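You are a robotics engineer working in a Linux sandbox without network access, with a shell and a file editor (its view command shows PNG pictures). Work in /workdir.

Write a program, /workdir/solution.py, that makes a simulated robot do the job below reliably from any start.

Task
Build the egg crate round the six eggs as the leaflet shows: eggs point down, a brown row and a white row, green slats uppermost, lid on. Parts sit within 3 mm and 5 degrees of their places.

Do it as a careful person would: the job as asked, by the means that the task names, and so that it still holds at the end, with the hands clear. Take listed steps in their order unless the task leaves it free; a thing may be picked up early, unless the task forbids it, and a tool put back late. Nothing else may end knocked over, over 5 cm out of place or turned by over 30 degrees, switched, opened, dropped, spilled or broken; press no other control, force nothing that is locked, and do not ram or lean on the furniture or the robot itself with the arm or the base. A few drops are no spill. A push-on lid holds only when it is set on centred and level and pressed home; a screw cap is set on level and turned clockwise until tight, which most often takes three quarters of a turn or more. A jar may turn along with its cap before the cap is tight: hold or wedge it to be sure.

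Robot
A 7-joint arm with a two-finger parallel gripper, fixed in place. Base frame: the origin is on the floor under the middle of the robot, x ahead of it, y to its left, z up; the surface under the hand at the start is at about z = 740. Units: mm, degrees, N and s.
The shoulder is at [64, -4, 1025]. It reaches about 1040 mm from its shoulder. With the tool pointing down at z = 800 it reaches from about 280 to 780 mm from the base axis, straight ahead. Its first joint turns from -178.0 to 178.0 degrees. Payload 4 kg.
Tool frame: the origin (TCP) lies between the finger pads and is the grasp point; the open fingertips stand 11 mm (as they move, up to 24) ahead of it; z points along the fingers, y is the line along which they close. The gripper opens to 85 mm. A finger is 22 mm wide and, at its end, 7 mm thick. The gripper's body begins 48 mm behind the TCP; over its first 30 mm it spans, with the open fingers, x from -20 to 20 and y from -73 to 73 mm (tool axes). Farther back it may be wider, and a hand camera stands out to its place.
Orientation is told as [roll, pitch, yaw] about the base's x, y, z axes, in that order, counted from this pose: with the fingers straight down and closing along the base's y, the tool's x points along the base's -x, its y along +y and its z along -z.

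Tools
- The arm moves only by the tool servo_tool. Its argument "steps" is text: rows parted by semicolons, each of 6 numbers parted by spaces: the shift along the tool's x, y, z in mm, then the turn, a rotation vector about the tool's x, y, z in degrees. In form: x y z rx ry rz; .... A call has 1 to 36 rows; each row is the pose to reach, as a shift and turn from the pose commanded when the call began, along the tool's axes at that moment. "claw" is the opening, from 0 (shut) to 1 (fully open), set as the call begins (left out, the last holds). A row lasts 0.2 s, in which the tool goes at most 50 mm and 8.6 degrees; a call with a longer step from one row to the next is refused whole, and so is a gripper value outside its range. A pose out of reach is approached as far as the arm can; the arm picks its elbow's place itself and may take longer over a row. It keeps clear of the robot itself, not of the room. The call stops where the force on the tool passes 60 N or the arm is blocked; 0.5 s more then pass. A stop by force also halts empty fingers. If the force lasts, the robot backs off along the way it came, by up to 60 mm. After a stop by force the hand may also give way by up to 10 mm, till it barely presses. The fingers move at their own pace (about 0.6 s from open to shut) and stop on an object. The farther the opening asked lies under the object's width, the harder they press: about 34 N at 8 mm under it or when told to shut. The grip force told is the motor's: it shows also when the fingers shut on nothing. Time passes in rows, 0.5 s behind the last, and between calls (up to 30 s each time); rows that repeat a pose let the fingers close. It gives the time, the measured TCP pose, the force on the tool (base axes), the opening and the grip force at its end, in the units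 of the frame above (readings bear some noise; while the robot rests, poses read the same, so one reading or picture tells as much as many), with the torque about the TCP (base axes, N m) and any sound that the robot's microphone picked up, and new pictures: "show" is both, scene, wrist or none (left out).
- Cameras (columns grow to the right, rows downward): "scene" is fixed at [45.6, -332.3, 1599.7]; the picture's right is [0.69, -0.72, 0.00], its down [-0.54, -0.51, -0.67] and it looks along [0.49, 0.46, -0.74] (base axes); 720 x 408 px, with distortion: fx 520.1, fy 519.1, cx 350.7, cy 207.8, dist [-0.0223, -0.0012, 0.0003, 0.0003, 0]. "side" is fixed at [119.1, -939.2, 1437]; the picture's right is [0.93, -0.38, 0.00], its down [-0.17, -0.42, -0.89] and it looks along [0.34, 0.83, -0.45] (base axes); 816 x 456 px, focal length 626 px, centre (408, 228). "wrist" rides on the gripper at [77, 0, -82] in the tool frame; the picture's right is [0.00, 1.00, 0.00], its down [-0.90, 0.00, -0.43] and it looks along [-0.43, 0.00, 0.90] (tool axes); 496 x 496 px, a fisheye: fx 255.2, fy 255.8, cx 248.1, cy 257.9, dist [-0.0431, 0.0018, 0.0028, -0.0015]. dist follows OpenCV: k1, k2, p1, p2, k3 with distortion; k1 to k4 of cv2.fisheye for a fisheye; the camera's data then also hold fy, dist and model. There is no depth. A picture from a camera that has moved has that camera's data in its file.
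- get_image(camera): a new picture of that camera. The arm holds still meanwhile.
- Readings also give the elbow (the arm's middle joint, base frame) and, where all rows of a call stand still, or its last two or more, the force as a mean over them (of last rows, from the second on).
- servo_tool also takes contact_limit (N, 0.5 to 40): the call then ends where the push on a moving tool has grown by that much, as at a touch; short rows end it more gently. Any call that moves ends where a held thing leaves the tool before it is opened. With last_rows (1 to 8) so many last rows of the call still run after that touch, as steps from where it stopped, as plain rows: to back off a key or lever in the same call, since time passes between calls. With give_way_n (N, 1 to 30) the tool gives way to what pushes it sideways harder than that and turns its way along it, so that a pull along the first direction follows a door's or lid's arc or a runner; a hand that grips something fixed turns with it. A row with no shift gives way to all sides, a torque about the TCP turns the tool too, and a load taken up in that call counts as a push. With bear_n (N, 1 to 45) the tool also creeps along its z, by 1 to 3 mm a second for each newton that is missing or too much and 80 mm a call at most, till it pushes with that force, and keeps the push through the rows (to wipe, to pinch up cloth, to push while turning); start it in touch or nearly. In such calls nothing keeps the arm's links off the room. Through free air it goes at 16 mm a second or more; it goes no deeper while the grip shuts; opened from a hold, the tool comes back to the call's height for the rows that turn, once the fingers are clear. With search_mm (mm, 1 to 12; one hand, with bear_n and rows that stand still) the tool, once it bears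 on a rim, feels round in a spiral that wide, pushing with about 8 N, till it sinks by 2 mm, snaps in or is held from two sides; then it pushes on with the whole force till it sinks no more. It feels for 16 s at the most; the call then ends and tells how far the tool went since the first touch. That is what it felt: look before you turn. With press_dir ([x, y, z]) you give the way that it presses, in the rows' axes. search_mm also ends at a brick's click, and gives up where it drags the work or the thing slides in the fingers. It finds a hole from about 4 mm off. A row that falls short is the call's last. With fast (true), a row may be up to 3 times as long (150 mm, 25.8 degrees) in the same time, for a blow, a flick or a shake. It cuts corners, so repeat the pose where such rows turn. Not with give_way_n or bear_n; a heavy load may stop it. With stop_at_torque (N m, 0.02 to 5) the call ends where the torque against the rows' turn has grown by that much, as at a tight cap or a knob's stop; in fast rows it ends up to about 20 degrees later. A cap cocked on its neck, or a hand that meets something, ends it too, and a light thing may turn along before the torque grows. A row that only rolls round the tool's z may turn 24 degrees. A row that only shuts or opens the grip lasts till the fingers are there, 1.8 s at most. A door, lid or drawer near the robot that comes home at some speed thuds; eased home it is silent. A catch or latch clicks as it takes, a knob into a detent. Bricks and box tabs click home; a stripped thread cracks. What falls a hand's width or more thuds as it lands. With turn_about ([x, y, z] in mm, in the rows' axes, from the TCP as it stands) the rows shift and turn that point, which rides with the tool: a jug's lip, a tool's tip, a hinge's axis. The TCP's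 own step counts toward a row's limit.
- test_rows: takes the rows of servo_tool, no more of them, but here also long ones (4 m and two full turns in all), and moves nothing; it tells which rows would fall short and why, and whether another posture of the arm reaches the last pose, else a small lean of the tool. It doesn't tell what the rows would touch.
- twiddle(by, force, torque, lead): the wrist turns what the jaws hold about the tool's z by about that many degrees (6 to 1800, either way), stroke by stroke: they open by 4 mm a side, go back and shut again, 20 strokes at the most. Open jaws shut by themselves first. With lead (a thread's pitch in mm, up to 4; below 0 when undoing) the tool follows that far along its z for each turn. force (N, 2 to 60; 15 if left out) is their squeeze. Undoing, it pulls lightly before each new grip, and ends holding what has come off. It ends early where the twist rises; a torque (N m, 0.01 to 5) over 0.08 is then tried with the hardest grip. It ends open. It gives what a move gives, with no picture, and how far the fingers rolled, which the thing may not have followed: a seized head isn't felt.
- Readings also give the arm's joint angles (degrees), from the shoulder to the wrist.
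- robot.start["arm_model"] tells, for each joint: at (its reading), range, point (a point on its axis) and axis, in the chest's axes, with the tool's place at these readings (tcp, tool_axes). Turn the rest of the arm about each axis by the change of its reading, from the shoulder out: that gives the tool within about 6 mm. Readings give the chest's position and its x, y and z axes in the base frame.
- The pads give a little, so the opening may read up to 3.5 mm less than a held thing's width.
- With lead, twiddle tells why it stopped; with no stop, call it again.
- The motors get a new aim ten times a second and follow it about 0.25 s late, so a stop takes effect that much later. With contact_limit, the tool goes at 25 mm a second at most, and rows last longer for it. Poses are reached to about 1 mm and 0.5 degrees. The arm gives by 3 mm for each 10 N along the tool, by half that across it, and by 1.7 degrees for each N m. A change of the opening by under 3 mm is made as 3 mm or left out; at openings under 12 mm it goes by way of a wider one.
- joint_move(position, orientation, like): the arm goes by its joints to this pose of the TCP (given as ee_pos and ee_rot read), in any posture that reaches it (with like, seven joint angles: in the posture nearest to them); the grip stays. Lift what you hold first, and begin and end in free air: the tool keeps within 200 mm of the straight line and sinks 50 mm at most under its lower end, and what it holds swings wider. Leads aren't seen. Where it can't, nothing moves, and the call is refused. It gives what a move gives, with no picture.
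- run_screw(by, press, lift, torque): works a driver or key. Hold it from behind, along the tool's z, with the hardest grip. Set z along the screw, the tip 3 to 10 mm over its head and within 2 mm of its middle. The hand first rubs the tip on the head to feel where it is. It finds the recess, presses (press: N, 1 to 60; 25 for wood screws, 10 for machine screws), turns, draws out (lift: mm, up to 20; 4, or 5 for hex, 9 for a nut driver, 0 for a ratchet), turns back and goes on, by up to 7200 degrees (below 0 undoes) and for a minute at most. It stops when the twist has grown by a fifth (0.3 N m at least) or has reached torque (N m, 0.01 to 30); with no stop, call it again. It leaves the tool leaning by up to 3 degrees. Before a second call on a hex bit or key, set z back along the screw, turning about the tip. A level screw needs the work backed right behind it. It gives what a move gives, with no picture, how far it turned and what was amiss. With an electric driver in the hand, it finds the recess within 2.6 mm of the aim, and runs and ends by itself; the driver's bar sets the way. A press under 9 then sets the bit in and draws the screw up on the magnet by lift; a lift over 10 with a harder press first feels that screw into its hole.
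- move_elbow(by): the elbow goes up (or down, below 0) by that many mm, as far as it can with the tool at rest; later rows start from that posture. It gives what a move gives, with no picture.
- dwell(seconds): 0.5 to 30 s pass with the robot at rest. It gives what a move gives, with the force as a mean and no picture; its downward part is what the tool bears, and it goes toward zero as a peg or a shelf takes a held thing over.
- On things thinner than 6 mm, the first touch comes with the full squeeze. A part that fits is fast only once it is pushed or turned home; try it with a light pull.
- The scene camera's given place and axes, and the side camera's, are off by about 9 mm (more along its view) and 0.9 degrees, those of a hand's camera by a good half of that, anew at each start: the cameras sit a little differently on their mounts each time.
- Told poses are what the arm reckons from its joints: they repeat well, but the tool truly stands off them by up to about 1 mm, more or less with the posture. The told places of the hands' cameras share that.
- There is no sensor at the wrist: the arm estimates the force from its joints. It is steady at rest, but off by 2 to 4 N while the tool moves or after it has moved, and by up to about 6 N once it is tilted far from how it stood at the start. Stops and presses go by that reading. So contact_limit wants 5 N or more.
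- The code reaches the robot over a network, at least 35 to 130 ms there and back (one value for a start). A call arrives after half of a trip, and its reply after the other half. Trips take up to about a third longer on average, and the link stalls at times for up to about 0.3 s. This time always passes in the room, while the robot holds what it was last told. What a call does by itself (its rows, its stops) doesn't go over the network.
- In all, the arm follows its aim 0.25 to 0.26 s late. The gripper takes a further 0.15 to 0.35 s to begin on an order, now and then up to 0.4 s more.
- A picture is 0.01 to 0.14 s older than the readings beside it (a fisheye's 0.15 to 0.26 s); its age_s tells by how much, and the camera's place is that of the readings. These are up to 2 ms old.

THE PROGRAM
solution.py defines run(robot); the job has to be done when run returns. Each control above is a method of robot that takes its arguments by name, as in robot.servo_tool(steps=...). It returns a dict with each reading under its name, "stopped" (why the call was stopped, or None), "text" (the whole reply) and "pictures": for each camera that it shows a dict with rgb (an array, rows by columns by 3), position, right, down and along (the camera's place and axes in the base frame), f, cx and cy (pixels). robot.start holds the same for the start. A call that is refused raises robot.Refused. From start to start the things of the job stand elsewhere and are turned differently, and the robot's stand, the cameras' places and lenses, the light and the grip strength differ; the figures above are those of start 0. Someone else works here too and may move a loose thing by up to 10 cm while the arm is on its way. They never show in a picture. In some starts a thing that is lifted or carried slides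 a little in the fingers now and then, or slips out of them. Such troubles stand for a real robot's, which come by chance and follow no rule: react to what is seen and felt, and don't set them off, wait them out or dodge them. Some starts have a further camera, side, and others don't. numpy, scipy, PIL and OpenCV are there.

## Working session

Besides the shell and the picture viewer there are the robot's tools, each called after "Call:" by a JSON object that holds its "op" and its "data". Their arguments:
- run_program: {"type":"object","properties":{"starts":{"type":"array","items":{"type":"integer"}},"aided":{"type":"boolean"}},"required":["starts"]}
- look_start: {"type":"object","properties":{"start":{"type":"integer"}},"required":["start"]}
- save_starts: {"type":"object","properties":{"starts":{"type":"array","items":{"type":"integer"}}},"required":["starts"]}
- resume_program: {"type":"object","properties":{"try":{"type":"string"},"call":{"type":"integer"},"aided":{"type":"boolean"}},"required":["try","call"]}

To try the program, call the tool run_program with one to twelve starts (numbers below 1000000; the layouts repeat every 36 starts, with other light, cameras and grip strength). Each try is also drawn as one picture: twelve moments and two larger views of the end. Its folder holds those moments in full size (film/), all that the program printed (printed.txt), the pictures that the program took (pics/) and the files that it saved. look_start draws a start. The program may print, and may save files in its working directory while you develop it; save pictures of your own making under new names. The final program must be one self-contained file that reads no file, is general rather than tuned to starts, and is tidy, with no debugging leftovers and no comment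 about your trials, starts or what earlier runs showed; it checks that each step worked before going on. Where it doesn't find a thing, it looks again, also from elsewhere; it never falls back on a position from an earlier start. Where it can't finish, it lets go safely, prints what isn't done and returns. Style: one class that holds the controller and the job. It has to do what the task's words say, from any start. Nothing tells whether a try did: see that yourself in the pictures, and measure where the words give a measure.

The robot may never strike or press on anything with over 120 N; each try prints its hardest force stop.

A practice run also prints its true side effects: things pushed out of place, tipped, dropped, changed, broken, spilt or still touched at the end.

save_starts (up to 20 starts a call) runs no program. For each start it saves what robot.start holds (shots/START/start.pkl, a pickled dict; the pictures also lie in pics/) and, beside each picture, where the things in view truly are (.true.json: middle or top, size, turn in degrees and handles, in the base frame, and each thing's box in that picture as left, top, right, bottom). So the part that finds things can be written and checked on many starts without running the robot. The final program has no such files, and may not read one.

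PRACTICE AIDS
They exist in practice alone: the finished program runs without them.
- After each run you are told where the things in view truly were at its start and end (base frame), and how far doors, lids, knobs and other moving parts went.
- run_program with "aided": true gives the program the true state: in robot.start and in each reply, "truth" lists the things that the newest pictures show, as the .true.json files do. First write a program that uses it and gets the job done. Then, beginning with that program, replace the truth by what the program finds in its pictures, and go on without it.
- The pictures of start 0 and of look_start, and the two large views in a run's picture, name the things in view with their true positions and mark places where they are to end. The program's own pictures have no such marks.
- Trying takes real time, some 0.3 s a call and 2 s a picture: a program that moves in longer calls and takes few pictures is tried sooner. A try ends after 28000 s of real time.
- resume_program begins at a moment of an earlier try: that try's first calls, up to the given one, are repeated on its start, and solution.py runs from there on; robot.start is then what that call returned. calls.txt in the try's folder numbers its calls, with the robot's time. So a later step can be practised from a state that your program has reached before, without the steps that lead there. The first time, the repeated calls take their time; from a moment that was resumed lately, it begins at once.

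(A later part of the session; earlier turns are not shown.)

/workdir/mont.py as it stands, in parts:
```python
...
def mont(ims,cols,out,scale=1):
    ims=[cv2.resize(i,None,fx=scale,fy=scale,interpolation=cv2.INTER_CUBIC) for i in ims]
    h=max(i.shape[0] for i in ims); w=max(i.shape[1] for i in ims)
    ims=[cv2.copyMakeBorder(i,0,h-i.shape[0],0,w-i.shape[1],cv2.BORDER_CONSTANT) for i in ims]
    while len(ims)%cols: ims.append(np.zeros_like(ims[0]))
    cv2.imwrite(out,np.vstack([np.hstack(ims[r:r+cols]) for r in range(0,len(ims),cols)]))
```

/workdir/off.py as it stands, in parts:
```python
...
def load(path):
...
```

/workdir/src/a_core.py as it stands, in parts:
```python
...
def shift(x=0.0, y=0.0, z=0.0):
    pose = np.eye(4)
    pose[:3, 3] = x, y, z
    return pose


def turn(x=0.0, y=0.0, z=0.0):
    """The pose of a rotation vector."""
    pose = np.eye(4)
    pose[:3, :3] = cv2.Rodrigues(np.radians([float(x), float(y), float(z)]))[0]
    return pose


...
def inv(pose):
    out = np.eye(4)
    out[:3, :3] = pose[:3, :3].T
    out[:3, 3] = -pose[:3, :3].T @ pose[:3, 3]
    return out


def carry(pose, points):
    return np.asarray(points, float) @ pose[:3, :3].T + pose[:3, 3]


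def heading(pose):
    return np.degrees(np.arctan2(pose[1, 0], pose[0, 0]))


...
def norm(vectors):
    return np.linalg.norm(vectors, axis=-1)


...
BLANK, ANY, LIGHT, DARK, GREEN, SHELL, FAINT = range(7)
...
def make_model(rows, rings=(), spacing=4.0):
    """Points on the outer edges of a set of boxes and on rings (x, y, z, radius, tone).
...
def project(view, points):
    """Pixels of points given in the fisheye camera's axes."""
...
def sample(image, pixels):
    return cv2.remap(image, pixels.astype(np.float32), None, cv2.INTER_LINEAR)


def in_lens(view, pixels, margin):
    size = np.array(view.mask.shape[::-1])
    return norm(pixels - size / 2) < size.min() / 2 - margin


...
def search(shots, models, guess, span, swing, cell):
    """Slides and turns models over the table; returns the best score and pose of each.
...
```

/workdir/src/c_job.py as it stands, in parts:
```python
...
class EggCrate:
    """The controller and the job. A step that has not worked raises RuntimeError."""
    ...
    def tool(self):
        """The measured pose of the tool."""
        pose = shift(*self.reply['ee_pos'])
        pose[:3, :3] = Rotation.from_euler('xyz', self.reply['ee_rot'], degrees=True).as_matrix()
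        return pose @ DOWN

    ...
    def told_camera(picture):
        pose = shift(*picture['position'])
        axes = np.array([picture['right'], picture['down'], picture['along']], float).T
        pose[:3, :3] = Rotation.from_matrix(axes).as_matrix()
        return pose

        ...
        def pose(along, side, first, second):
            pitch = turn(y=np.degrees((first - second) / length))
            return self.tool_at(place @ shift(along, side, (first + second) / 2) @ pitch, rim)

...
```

View /workdir/v/m.png

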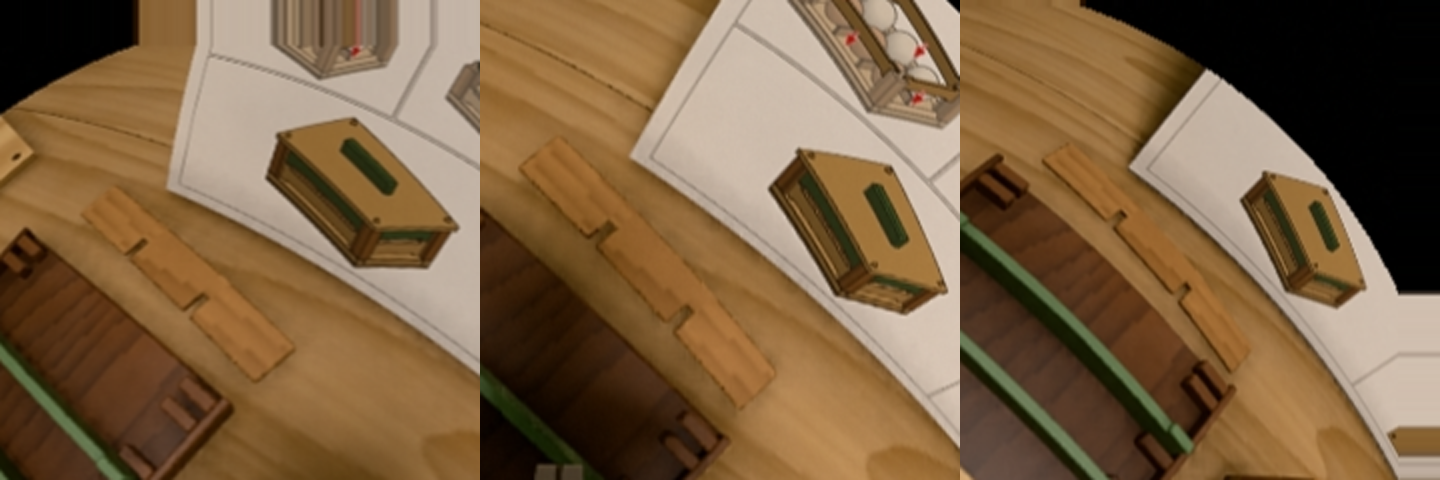

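```bash
cd /workdir; ls shots/0 shots/0/*; python3 - <<'E'
import json,glob
for f in sorted(glob.glob('shots/0/**/*.true.json',recursive=True))[:1]:
    print(f); print(open(f).read()[:3000])
E
```

```text
shots/0/start.pkl

shots/0:
pics
start.pkl

shots/0/pics:
000_scene.json
000_scene.png
000_scene.true.json
000_side.json
000_side.png
000_side.true.json
000_wrist.json
000_wrist.png
000_wrist.true.json
shots/0/pics/000_scene.true.json
{"time_s": 0.0, "things": [{"name": "egg crate frame", "centre": [651.0, 237.0, 786.0], "size": [196.0, 140.0, 93.0], "yaw": -87.0, "tilt": 0, "foot_top_z": [740.0, 833.0], "box": [294, 129, 402, 227]}, {"name": "long slat", "centre": [541.0, 463.0, 763.0], "size": [165.0, 6.0, 30.0], "yaw": -88.0, "tilt": 0, "foot_top_z": [748.0, 778.0], "box": [223, 140, 271, 179]}, {"name": "short slat", "centre": [548.0, 38.0, 763.0], "size": [109.0, 6.0, 30.0], "yaw": -86.0, "tilt": 0, "foot_top_z": [748.0, 778.0], "box": [363, 238, 409, 274]}, {"name": "long slat", "centre": [585.0, 464.0, 763.0], "size": [165.0, 6.0, 30.0], "yaw": -88.0, "tilt": 0, "foot_top_z": [748.0, 778.0], "box": [237, 132, 286, 170]}, {"name": "short slat", "centre": [592.0, 41.0, 763.0], "size": [109.0, 6.0, 30.0], "yaw": -86.0, "tilt": 0, "foot_top_z": [748.0, 778.0], "box": [376, 226, 422, 259]}, {"name": "long slat", "centre": [629.0, 465.0, 763.0], "size": [165.0, 6.0, 30.0], "yaw": -88.0, "tilt": 0, "foot_top_z": [748.0, 778.0], "box": [250, 123, 298, 159]}, {"name": "short slat", "centre": [636.0, 44.0, 763.0], "size": [109.0, 6.0, 30.0], "yaw": -86.0, "tilt": 0, "foot_top_z": [748.0, 778.0], "box": [389, 213, 434, 246]}, {"name": "long slat", "centre": [673.0, 467.0, 763.0], "size": [165.0, 6.0, 30.0], "yaw": -88.0, "tilt": 0, "foot_top_z": [748.0, 778.0], "box": [264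, 115, 311, 150]}, {"name": "short slat", "centre": [680.0, 47.0, 763.0], "size": [109.0, 6.0, 30.0], "yaw": -86.0, "tilt": 0, "foot_top_z": [748.0, 778.0], "box": [400, 201, 445, 233]}, {"name": "long divider", "centre": [716.0, 468.0, 762.0], "size": [166.0, 4.0, 28.0], "yaw": -88.0, "tilt": 0, "foot_top_z": [748.0, 776.0], "box": [276, 108, 324, 142]}, {"name": "cross divider", "centre": [724.0, 51.0, 762.0], "size": [110.0, 4.0, 28.0], "yaw": -86.0, "tilt": 0, "foot_top_z": [748.0, 776.0], "box": [412, 191, 456, 220]}, {"name": "cross divider", "centre": [768.0, 54.0, 762.0], "size": [110.0, 4.0, 28.0], "yaw": -86.0, "tilt": 0, "foot_top_z": [748.0, 776.0], "box": [423, 180, 466, 209]}, {"name": "brown egg", "centre": [502.0, -154.0, 776.0], "size": [43.0, 43.0, 56.0], "yaw": -61.0, "tilt": 0, "foot_top_z": [748.0, 804.0], "box": [439, 312, 464, 339]}, {"name": "brown egg", "centre": [568.0, -117.0, 776.0], "size": [43.0, 43.0, 56.0], "yaw": -61.0, "tilt": 0, "foot_top_z": [748.0, 804.0], "box": [444, 278, 468, 303]}, {"name": "brown egg", "centre": [635.0, -80.0, 776.0], "size": [43.0, 43.0, 56.0], "yaw": -61.0, "tilt": 0, "foot_top_z": [748.0, 804.0], "box": [449, 247, 471, 271]}, {"name": "white egg", "centre": [540.0, -221.0, 776.0], "size": [43.0, 43.0, 56.0], "yaw": -61.0, "tilt": 0, "foot_top_z": [748.0, 804.0], "box": [481, 321, 508, 348]}]}
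```

View /workdir/start0/pics/000_side.png

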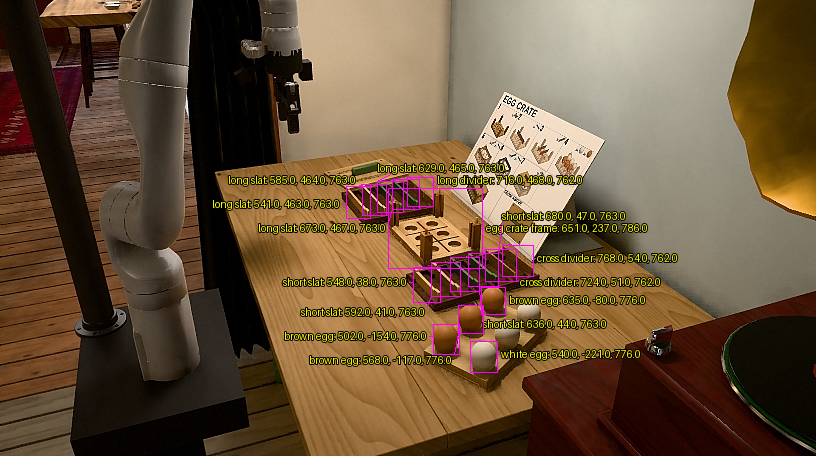

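```bash
cd /workdir; cat > e11.py <<'E'
from off import *
ims=[]
for p in sys.argv[1:]:
    j,th,views,tr=load('runs/'+p)
    for v in views: ims.append(np.ascontiguousarray(v.rgb[...,::-1])); print(p,(v.tool@j.mount)[:3,3])
mont(ims,3,'v/m.png')
E
python3 e11.py 027_start50/drop2.pkl 027_start43/drop3.pkl
```

```text
027_start50/drop2.pkl [670.3  17.8 989. ]
027_start50/drop2.pkl [734.6 144.3 988.9]
027_start50/drop2.pkl [623.2 232.6 988.8]
027_start43/drop3.pkl [666.8   0.5 987.8]
027_start43/drop3.pkl [735.8 125.3 988.2]
027_start43/drop3.pkl [626.7 217.6 989.5]
```

View /workdir/v/m.png

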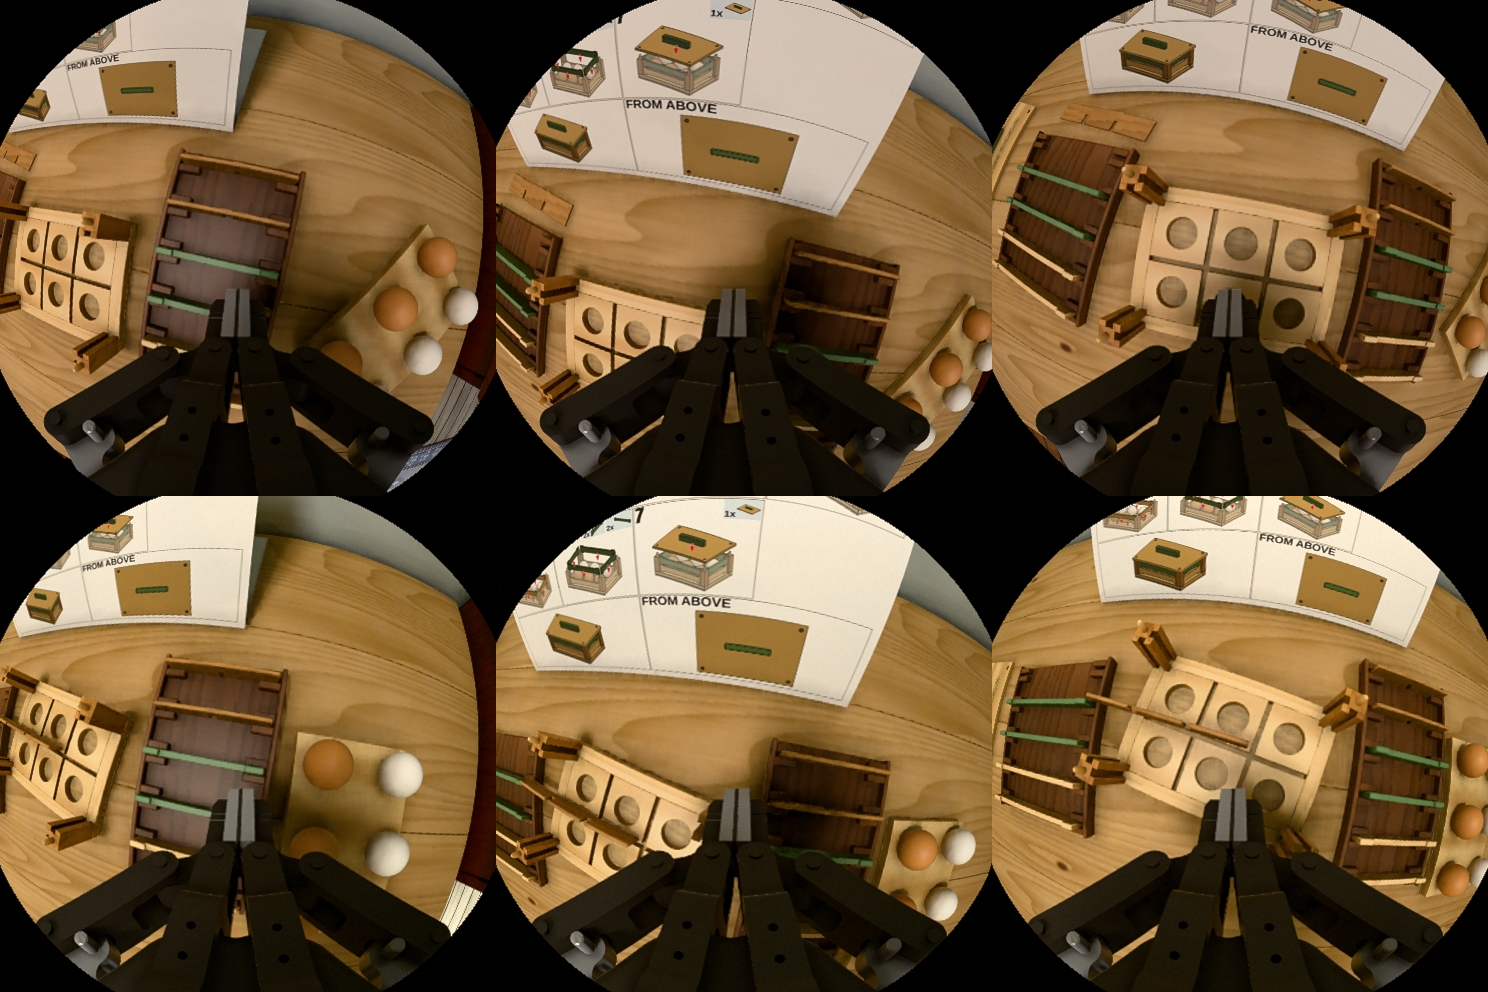

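```bash
cd /workdir; cat > e12.py <<'E'
from off import *
from scipy.optimize import least_squares
def ray(j,v,px):
    r=least_squares(lambda a: project(v,np.array([a[0],a[1],1.0]))-px,[0,0]).x
    cam=v.tool@j.mount; return cam[:3,3],cam[:3,:3]@np.r_[r,1]
def hit(j,v,px,z):
    o,d=ray(j,v,np.array(px,float)); return o+d*(z-o[2])/d[2]
for p,pts in (('027_start50/drop2.pkl',[(2,88,91),(2,411,149),(1,36,166),(1,340,216),(0,232,131)]),('027_start43/drop3.pkl',[(2,109,105),(2,414,151),(1,38,173),(1,352,211),(0,245,131),(0,19,140)])):
    j,th,views,tr=load('runs/'+p)
    for i,*px in pts: print(p,i,hit(j,views[i],px,j.table))
    # lean: plane from two views of the right edge
    ns=[]
    for i,a,b in ({'0':[(0,(232,131),(248,5)),(1,(340,216),(426,56))],'3':[(0,(245,131),(258,3)),(1,(352,211),(417,46))]}[p[10]]):
        ns.append(np.cross(ray(j,views[i],np.array(a,float))[1],ray(j,views[i],np.array(b,float))[1]))
    d=np.cross(*ns); d/=norm(d); print('edge dir',d*100,np.degrees(np.arccos(abs(d[2]))))
E
python3 e12.py
```

```text
027_start50/drop2.pkl 2 [811.6 510.4 739. ]
027_start50/drop2.pkl 2 [800.4  56.1 739. ]
027_start50/drop2.pkl 1 [800.4 474.5 739. ]
027_start50/drop2.pkl 1 [795.3  58.2 739. ]
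027_start50/drop2.pkl 0 [797.1  61.4 739. ]
edge dir [-50.5   1.3 -86.3] 30.36233833643424
027_start43/drop3.pkl 2 [829.1 460.1 739.1]
027_start43/drop3.pkl 2 [826.5  29.4 739.1]
027_start43/drop3.pkl 1 [827.1 469.7 739.1]
027_start43/drop3.pkl 1 [824.1  30.4 739.1]
027_start43/drop3.pkl 0 [826.8  35.3 739.1]
027_start43/drop3.pkl 0 [828.6 466.2 739.1]
edge dir [-51.7   0.  -85.6] 31.15972535008828
```

```bash
cd /workdir; ls runs/017_start46/pics | head -12; cat runs/017_start46/pics/00*wrist.json | head -c 900; ls runs | cut -d_ -f2 | sort -u | tr '\n' ' '; du -sh runs; df -h . | tail -1
```

```text
000_scene.json
000_scene.png
000_side.json
000_side.png
000_wrist.json
000_wrist.png
005_wrist.json
005_wrist.png
008_wrist.json
008_wrist.png
010_wrist.json
010_wrist.png
{"position": [404.0, 252.7, 1080.8], "right": [-0.0004, 1.0, 0.0012], "down": [0.9028, -0.0002, 0.4299], "along": [0.4299, 0.0013, -0.9028], "f": 255.2, "cx": 248.1, "cy": 257.9, "fy": 255.8, "dist": [-0.0431, 0.0018, 0.0028, -0.0015], "model": "fisheye", "age_s": 0.216}{"position": [518.7, -100.2, 1101.5], "right": [-0.0061, -1.0, -0.0016], "down": [-0.9954, 0.0059, 0.0959], "along": [-0.0958, 0.0022, -0.9954], "f": 255.2, "cx": 248.1, "cy": 257.9, "fy": 255.8, "dist": [-0.0431, 0.0018, 0.0028, -0.0015], "model": "fisheye", "age_s": 0.224}{"position": [520.6, 230.8, 1101.4], "right": [0.0001, -1.0, 0.0003], "down": [-0.9953, -0.0, 0.0969], "along": [-0.0969, -0.0004, -0.9953], "f": 255.2, "cx": 248.1, "cy": 257.9, "fy": 255.8, "dist": [-0.0431, 0.0018, 0.0028, -0.0015], "model": "fisheye", "age_s": 0.219}start0 start1 start10 start11 start12 start13 start14 start15 start18 start2 start22 start3 start37 start39 start4 start41 start43 start44 start45 start46 start47 start48 start5 start50 start51 start52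 start53 start54 start55 start56 start57 start59 start6 start7 start8 start9 7.0G	runs
/dev/vda        252G  8.5G   73G  11% /
```

```bash
cd /workdir; cat > e13.py <<'E'
from off import *
import json
LEAF = make_model([(-217,217,0,1,-1,0,LIGHT)] + [(-217,217,y+0.5,150,0,(y+15)*1.73,BLANK) for y in range(0,150,15)])
ims=[]
for d in sorted(glob.glob('runs/017_start*'))+sorted(glob.glob('runs/027_start*')):
    fs=sorted(glob.glob(d+'/pics/*wrist.png'))[1:4]; shots=[]
    for f in fs:
        c=json.load(open(f[:-3]+'json')); rgb=cv2.imread(f)[...,::-1]
        v=Record(image=cv2.GaussianBlur(rgb.astype(np.float32),(0,0),0.6),mask=np.ones((496,496),np.uint8),dist=np.array(c['dist']),focal=np.array([c['f'],c['fy']]),centre=np.array([c['cx'],c['cy']]))
        shots.append((v,EggCrate.told_camera(c),[]))
    t0=time.time(); r=search(shots,[LEAF],shift(810,260,740)@turn(z=-90),120,12,2.0)[0]
    print(d,round(float(r.score),2),r.pose[:2,3],round(heading(r.pose),1),round(time.time()-t0,1))
    g=np.stack(np.meshgrid(np.arange(-650,651,3.),np.arange(150,-650,-3.),[0.]),-1)[:,:,0]
    P=carry(r.pose,g); out=0; W=1e-6
    for v,cam,_ in shots:
        l=carry(inv(cam),P); px=project(v,l); w=(in_lens(v,px,8)&(px[...,1]<400)&~((px[...,1]>285)&(abs(px[...,0]-248)<(px[...,1]-270)*1.2)))*norm(l)**-8.*1e20
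        out=out+sample(v.image,px)*w[...,None]; W=W+w
    im=np.ascontiguousarray((out/W[...,None]).astype(np.uint8)[...,::-1])
    cv2.rectangle(im,(int((650-560)/3),50),(int((650+560)/3),int((150+560)/3)),(255,0,0),1)
    ims.append(im)
mont(ims,4,'v/m.png')
E
python3 e13.py
```

```text
runs/017_start44 0.54 [816. 244.] -90.0 0.2
runs/017_start45 0.59 [822. 286.] -91.6 0.2
runs/017_start46 0.59 [814. 244.] -87.6 0.1
runs/017_start47 0.63 [798. 310.] -90.8 0.2
runs/017_start51 0.56 [814. 294.] -91.6 0.1
runs/017_start52 0.5 [790. 254.] -90.8 0.1
runs/017_start53 0.44 [814. 252.] -90.0 0.1
runs/017_start54 0.54 [796. 364.] -92.4 0.2
runs/017_start55 0.45 [818. 318.] -90.8 0.2
runs/017_start56 0.55 [798. 230.] -91.6 0.2
runs/017_start57 0.52 [800. 248.] -90.0 0.1
runs/017_start59 0.52 [802. 268.] -89.2 0.1
runs/027_start41 0.6 [800. 138.] -89.2 0.1
runs/027_start43 0.41 [830. 248.] -90.0 0.1
runs/027_start48 0.59 [810. 220.] -90.0 0.1
runs/027_start50 0.64 [798. 284.] -90.8 0.1
```

View /workdir/v/m.png

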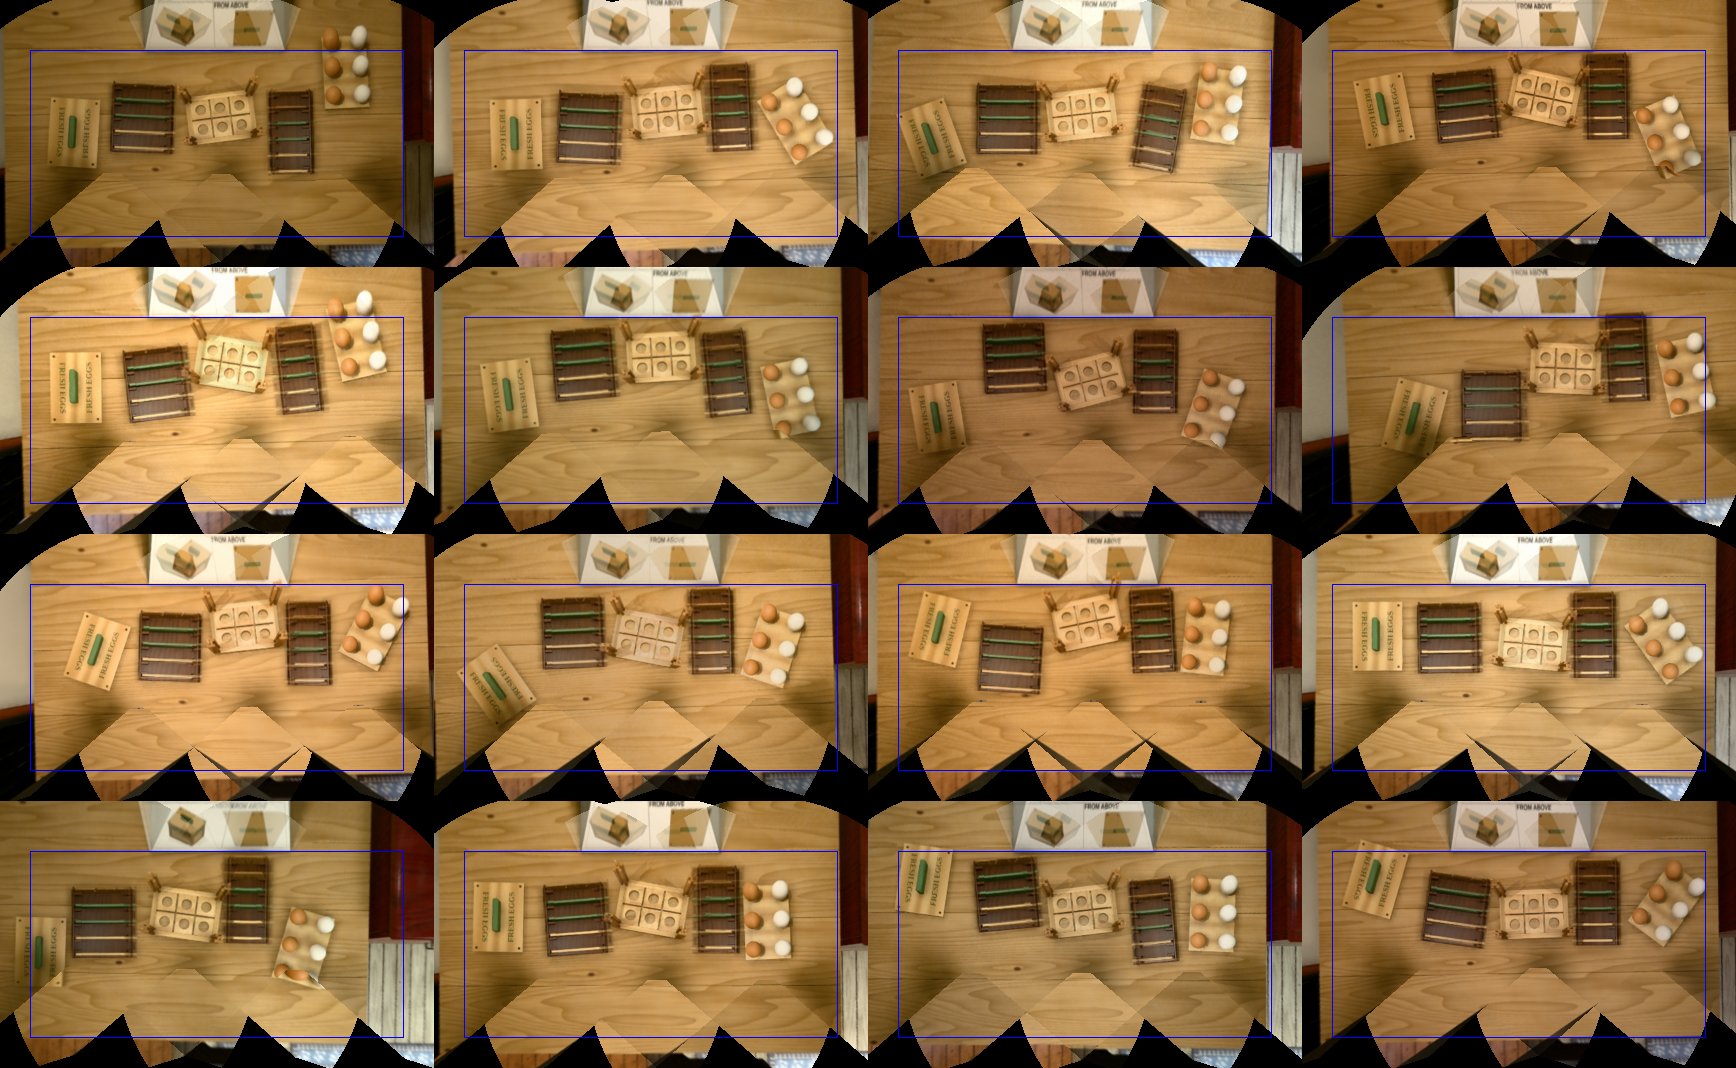

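```bash
cd /workdir; n=$(grep -n "TROUBLE.*held back" runs/027_start48/dbg.txt | head -1 | cut -d: -f1); sed -n "$((n-22)),$((n+6))p" runs/027_start48/dbg.txt | cut -c1-220; grep -c "held back" runs/02*/dbg.txt; grep "TROUBLE.*held back" runs/0[012]*/dbg.txt | cut -c1-160
```

```text
  fit 66 view 66 cross divider [ 0.  0.  0.  0.  0. -0.] share 0.81/345
FOUND cross divider drop6 0.88/334 [714.  29. 761.] tilt 1 pitch 0 | err [ 0.8  0.7 -1.4] tilt 0 t 707.7
FOUND at short rack False
GRIP cross divider (15, 0, 22)
move [716.47   0.77 828.34] -85 err [-0.53 -0.21  0.21 -0.04 -0.01  0.03] st 676 t 723.0
  fit 66 view 69 short rack [-0.68 -0.61 -0.33  0.06  0.01 -0.18] share 0.89/973
  fit 67 view 69 cross divider [ 0.05  0.11 -0.    0.   -0.   -0.22] share 0.96/119
move [715.74   0.58 803.02] -85 err [-0.96 -0.53 -0.45 -0.14 -0.11  0.01] st 672 t 724.3
gripped cross divider 4.0 26.6 [-0.51 -0.19 -0.35 -0.11 -0.1   0.03]
move [715.77   0.58 833.  ] -85 err [-0.33 -0.11 -0.6  -0.12 -0.09  0.01] st 676 t 729.7
  TRUTH cross divider off [-0.26 -0.3  -0.2 ] tilt 0 w 4.0 t 729.7
  fit 68 view 70 cross divider [ 0.    0.14  0.    0.    0.   -0.06] share 0.41/70
move [606.92 200.35 879.17] -174 err [-0.22  0.42 -0.19 -0.   -0.09  0.12] st 528 t 735.0
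  TRUTH cross divider off [ 1.21 -0.23 -5.93] tilt 9 w 4.0 t 735.0
  fit 69 view 71 frame [-0.03  0.36  0.41  0.    0.02  0.02] share 0.87/791
  fit 70 view 71 cross divider [-0.   -0.   -0.01 -0.   -0.    0.  ] share 0.59/70
move [607.36 200.4  807.62] -174 err [-0.9   0.02  0.4  -0.   -0.07  0.1 ] st 513 t 737.1
  TRUTH cross divider off [ 1.14  0.19 -5.61] tilt 9 w 4.0 t 737.1
  fit 71 view 72 frame [ 0.03 -0.25  0.19 -0.01  0.   -0.02] share 0.87/636
  fit 72 view 72 cross divider [ 0.   -0.01  0.01 -0.    0.    0.  ] share 0.50/69
LATE [ 2.15 -0.24 -4.64 -0.    0.44  0.09] time_s: 738.4 | ee_pos: [607.9, 200.7, 806.3] | ee_rot: [0.0, 15.3, -173.7] | ft_force: [-1.7, -3.0, 10.1] | torque: [0.29, 0.14, 0.2] | grip_width: 4.0 | grasp_force: 27.5 | jo
move [607.05 200.36 801.27] -174 err [ 2.3  -0.32 -4.39  0.1   0.54  0.09] st 511 t 740.5
TROUBLE cross divider the arm is held back 740.5 [608.1, 200.8, 806.1]
   after long divider [633.0, 231.0, 760.0] -84.0 2
   after cross divider [629.0, 259.0, 760.0] -173.0 0
   after cross divider [636.0, 204.0, 774.0] -174.0 8
move [608.06 200.8  851.1 ] -174 err [ 0.27  0.12 -0.13 -0.27  0.04 -0.11] st 519 t 742.6
move [608.14 200.78 959.62] -174 err [ 0.06 -0.01 -0.68  0.04 -0.07  0.11] st 633 t 744.3
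move [399.86 511.23 794.94] -90 err [-0.36 -0.26  0.47  0.05  0.19 -0.2 ] st 554 t 750.1
runs/020_start45/dbg.txt:0
runs/020_start47/dbg.txt:0
runs/020_start56/dbg.txt:0
runs/021_start45/dbg.txt:0
runs/021_start47/dbg.txt:0
runs/021_start56/dbg.txt:0
runs/022_start37/dbg.txt:0
runs/022_start39/dbg.txt:0
runs/023_start37/dbg.txt:0
runs/024_start37/dbg.txt:0
runs/025_start37/dbg.txt:0
runs/026_start37/dbg.txt:0
runs/026_start39/dbg.txt:0
runs/027_start41/dbg.txt:0
runs/027_start43/dbg.txt:0
runs/027_start48/dbg.txt:1
runs/027_start50/dbg.txt:1
runs/027_start48/dbg.txt:TROUBLE cross divider the arm is held back 740.5 [608.1, 200.8, 806.1]
runs/027_start50/dbg.txt:TROUBLE short plain slat the arm is held back 5116.8 [348.6, 321.4, 829.6]
```

```bash
cd /workdir; n=$(grep -n "TROUBLE.*held back" runs/027_start48/dbg.txt | head -1 | cut -d: -f1); sed -n "$((n+6)),$((n+48))p" runs/027_start48/dbg.txt | cut -c1-170; echo; grep -h "TRUTH" runs/0{17,18,19,20,21}*/dbg.txt | python3 -c "
import sys,re
for l in sys.stdin:
    m=re.search(r'TRUTH (.*) off \[(.*)\] tilt (\S+)',l); v=[float(x) for x in m[2].split()]
    if max(map(abs,v))>2.8 and max(map(abs,v))<25: print(l.strip()[:100])" | head -40
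```

```text
move [399.86 511.23 794.94] -90 err [-0.36 -0.26  0.47  0.05  0.19 -0.2 ] st 554 t 750.1
STOPPED stopped in row 13: the force on the tool changed by as much as was asked; the commanded pose now lies on the row's line, as far along as the tool got [400.6, 511.
set down [ 1.12  0.73 -2.38 -0.07  0.4  -0.14] [0.6, -0.3, 3.1]
move [399.9  511.19 782.46] -90 err [-0.53 -0.7  -0.28  0.07  0.3  -0.  ] st 553 t 754.5
eased [ 0.08 -0.67 -2.76  0.11  0.3  -0.04] [0.3, 0.0, 4.1]
move [399.82 504.65 806.64] -90 err [-0.26 -0.92  0.38 -0.11 -0.44 -0.1 ] st 550 t 759.7
move [398.9  504.46 851.23] -90 err [-0.11 -0.3   0.2   0.21 -0.38  0.01] st 559 t 761.5
move [398.81 504.45 959.61] -90 err [ 0.45 -0.21  0.31  0.08 -0.42  0.11] st 655 t 763.1
unwound [8.6, 15.7, -2.9, 92.0, 3.0, 62.4, -12.8]
move [545.15 193.9  966.72] -158 err [-0.22 -0.74  0.68 -0.11 -0.06 -0.26] st 477 t 769.3
  fit 73 view 73 frame [-0.07  0.4  -0.12  0.01  0.01  0.03] share 0.85/771
move [475.15  11.15 953.74] -178 err [ 0.33  0.06 -0.47  0.05  0.24 -0.33] st 379 t 771.7
  fit 74 view 74 short rack [ 0.36  0.03  0.1   0.03 -0.01  0.03] share 0.87/844
GRIP cross divider (15, 0, 22)
move [399.22 511.43 819.71] -90 err [-1.05 -1.43  1.49  0.2  -0.26 -0.03] st 557 t 777.1
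  fit 75 view 75 cross divider [-0.01 -0.46 -0.    0.    0.    0.01] share 0.59/114
move [398.8  511.44 794.73] -90 err [-0.64 -1.3   0.69  0.17 -0.22 -0.02] st 553 t 778.2
gripped cross divider 4.0 27.0 [-0.19 -1.31  0.69  0.21 -0.2  -0.02]
move [398.86 511.38 824.74] -90 err [-0.02 -0.76  0.14  0.25 -0.19 -0.02] st 557 t 783.3
  TRUTH cross divider off [ 0.59  0.11 -0.21] tilt 0 w 4.0 t 783.3
  fit 76 view 76 cross divider [ 0.08  0.1   0.01  0.    0.   -0.08] share 0.65/68
move [608.08 200.5  878.73] -174 err [ 0.06 -0.4   0.05  0.11 -0.14 -0.42] st 529 t 788.6
  TRUTH cross divider off [-0.04  0.14  0.78] tilt 0 w 4.0 t 788.6
  fit 77 view 77 frame [-0.21 -0.06  0.01  0.02 -0.    0.02] share 0.86/761
  fit 78 view 77 cross divider [ 0.02  0.    0.01  0.    0.   -0.  ] share 0.81/68
move [608.07 200.75 806.74] -173 err [-1.04 -0.04  0.9   0.1  -0.22 -0.35] st 514 t 790.7
  TRUTH cross divider off [ 0.11 -0.08  0.88] tilt 0 w 4.0 t 790.7
  fit 79 view 78 frame [ 0.07 -0.39  0.49 -0.01 -0.   -0.02] share 0.85/637
  fit 80 view 78 cross divider [ 0.02 -0.    0.   -0.    0.    0.  ] share 0.52/68
move [607.66 200.61 800.69] -174 err [ 0.22 -0.15  0.57 -0.05 -0.09  0.08] st 512 t 792.0
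work 11.5 at [-0.22 -0.27 -0.68  0.   -0.2  -0.16] F [0.3, -3.0, 3.5] [0.21, 0.22, 0.15]
work 7.0 at [ 0.14 -0.12 -0.63  0.   -0.1  -0.16] F [1.3, -2.3, 4.0] [0.18, 0.38, 0.02]
down [-0.36 -0.06 -0.43  0.   -0.1  -0.16] [0.0, -2.7, 7.7]
move [592.97 269.8  864.61] -174 err [ 0.01  0.1   0.02 -0.04 -0.17  0.07] st 542 t 800.0
  fit 81 view 79 frame [ 0.42  0.18 -0.07  0.02  0.02  0.05] share 0.88/699
  fit 82 view 79 cross divider [-0.01  0.31 -1.41  0.    0.31  0.05] share 0.95/131
LEFT cross divider [-0.01  0.31 -1.41  0.    0.31  0.05] 0.95 131
   IN long divider 0.1 0.3 20.2 t0; cross divider -28.2 -0.6 20.2 t0; cross divider 27.3 0.2 20.2 t0
OK cross divider 800.0
===== brown egg 800.0
GRIP brown egg 0 45.0
move [ 545.14 -114.55  841.83] 167 err [-0.41 -0.26  0.43  0.15 -0.01 -0.05] st 514 t 804.7
  fit 83 view 80 egg tray [-0.47 -0.42 -0.1  -0.02  0.02 -0.06] share 0.78/477

TRUTH egg crate frame off [ 19.83  19.   -24.73] tilt 0 w 41.6 t 312.2
TRUTH egg crate frame off [ 17.46  19.21 -24.8 ] tilt 0 w 42.5 t 312.0
TRUTH egg crate frame off [ 20.58  19.98 -24.45] tilt 0 w 42.5 t 301.5
TRUTH egg crate frame off [ 19.67  19.8  -24.69] tilt 0 w 42.8 t 356.2
TRUTH egg crate frame off [ 19.05  20.07 -24.97] tilt 0 w 42.5 t 301.9
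TRUTH egg crate frame off [ 18.31  19.55 -24.35] tilt 0 w 42.7 t 312.2
TRUTH egg crate frame off [ 20.73  19.64 -24.93] tilt 0 w 42.4 t 342.8
TRUTH egg crate frame off [ 20.95  19.7  -24.9 ] tilt 0 w 41.6 t 330.8
TRUTH short slat off [-0.1  -1.44 -2.9 ] tilt 0 w 6.0 t 574.4
TRUTH egg crate frame off [ 18.26  19.25 -24.37] tilt 0 w 42.8 t 341.8
TRUTH egg crate frame off [ 17.78  20.37 -24.55] tilt 0 w 42.7 t 341.5
```

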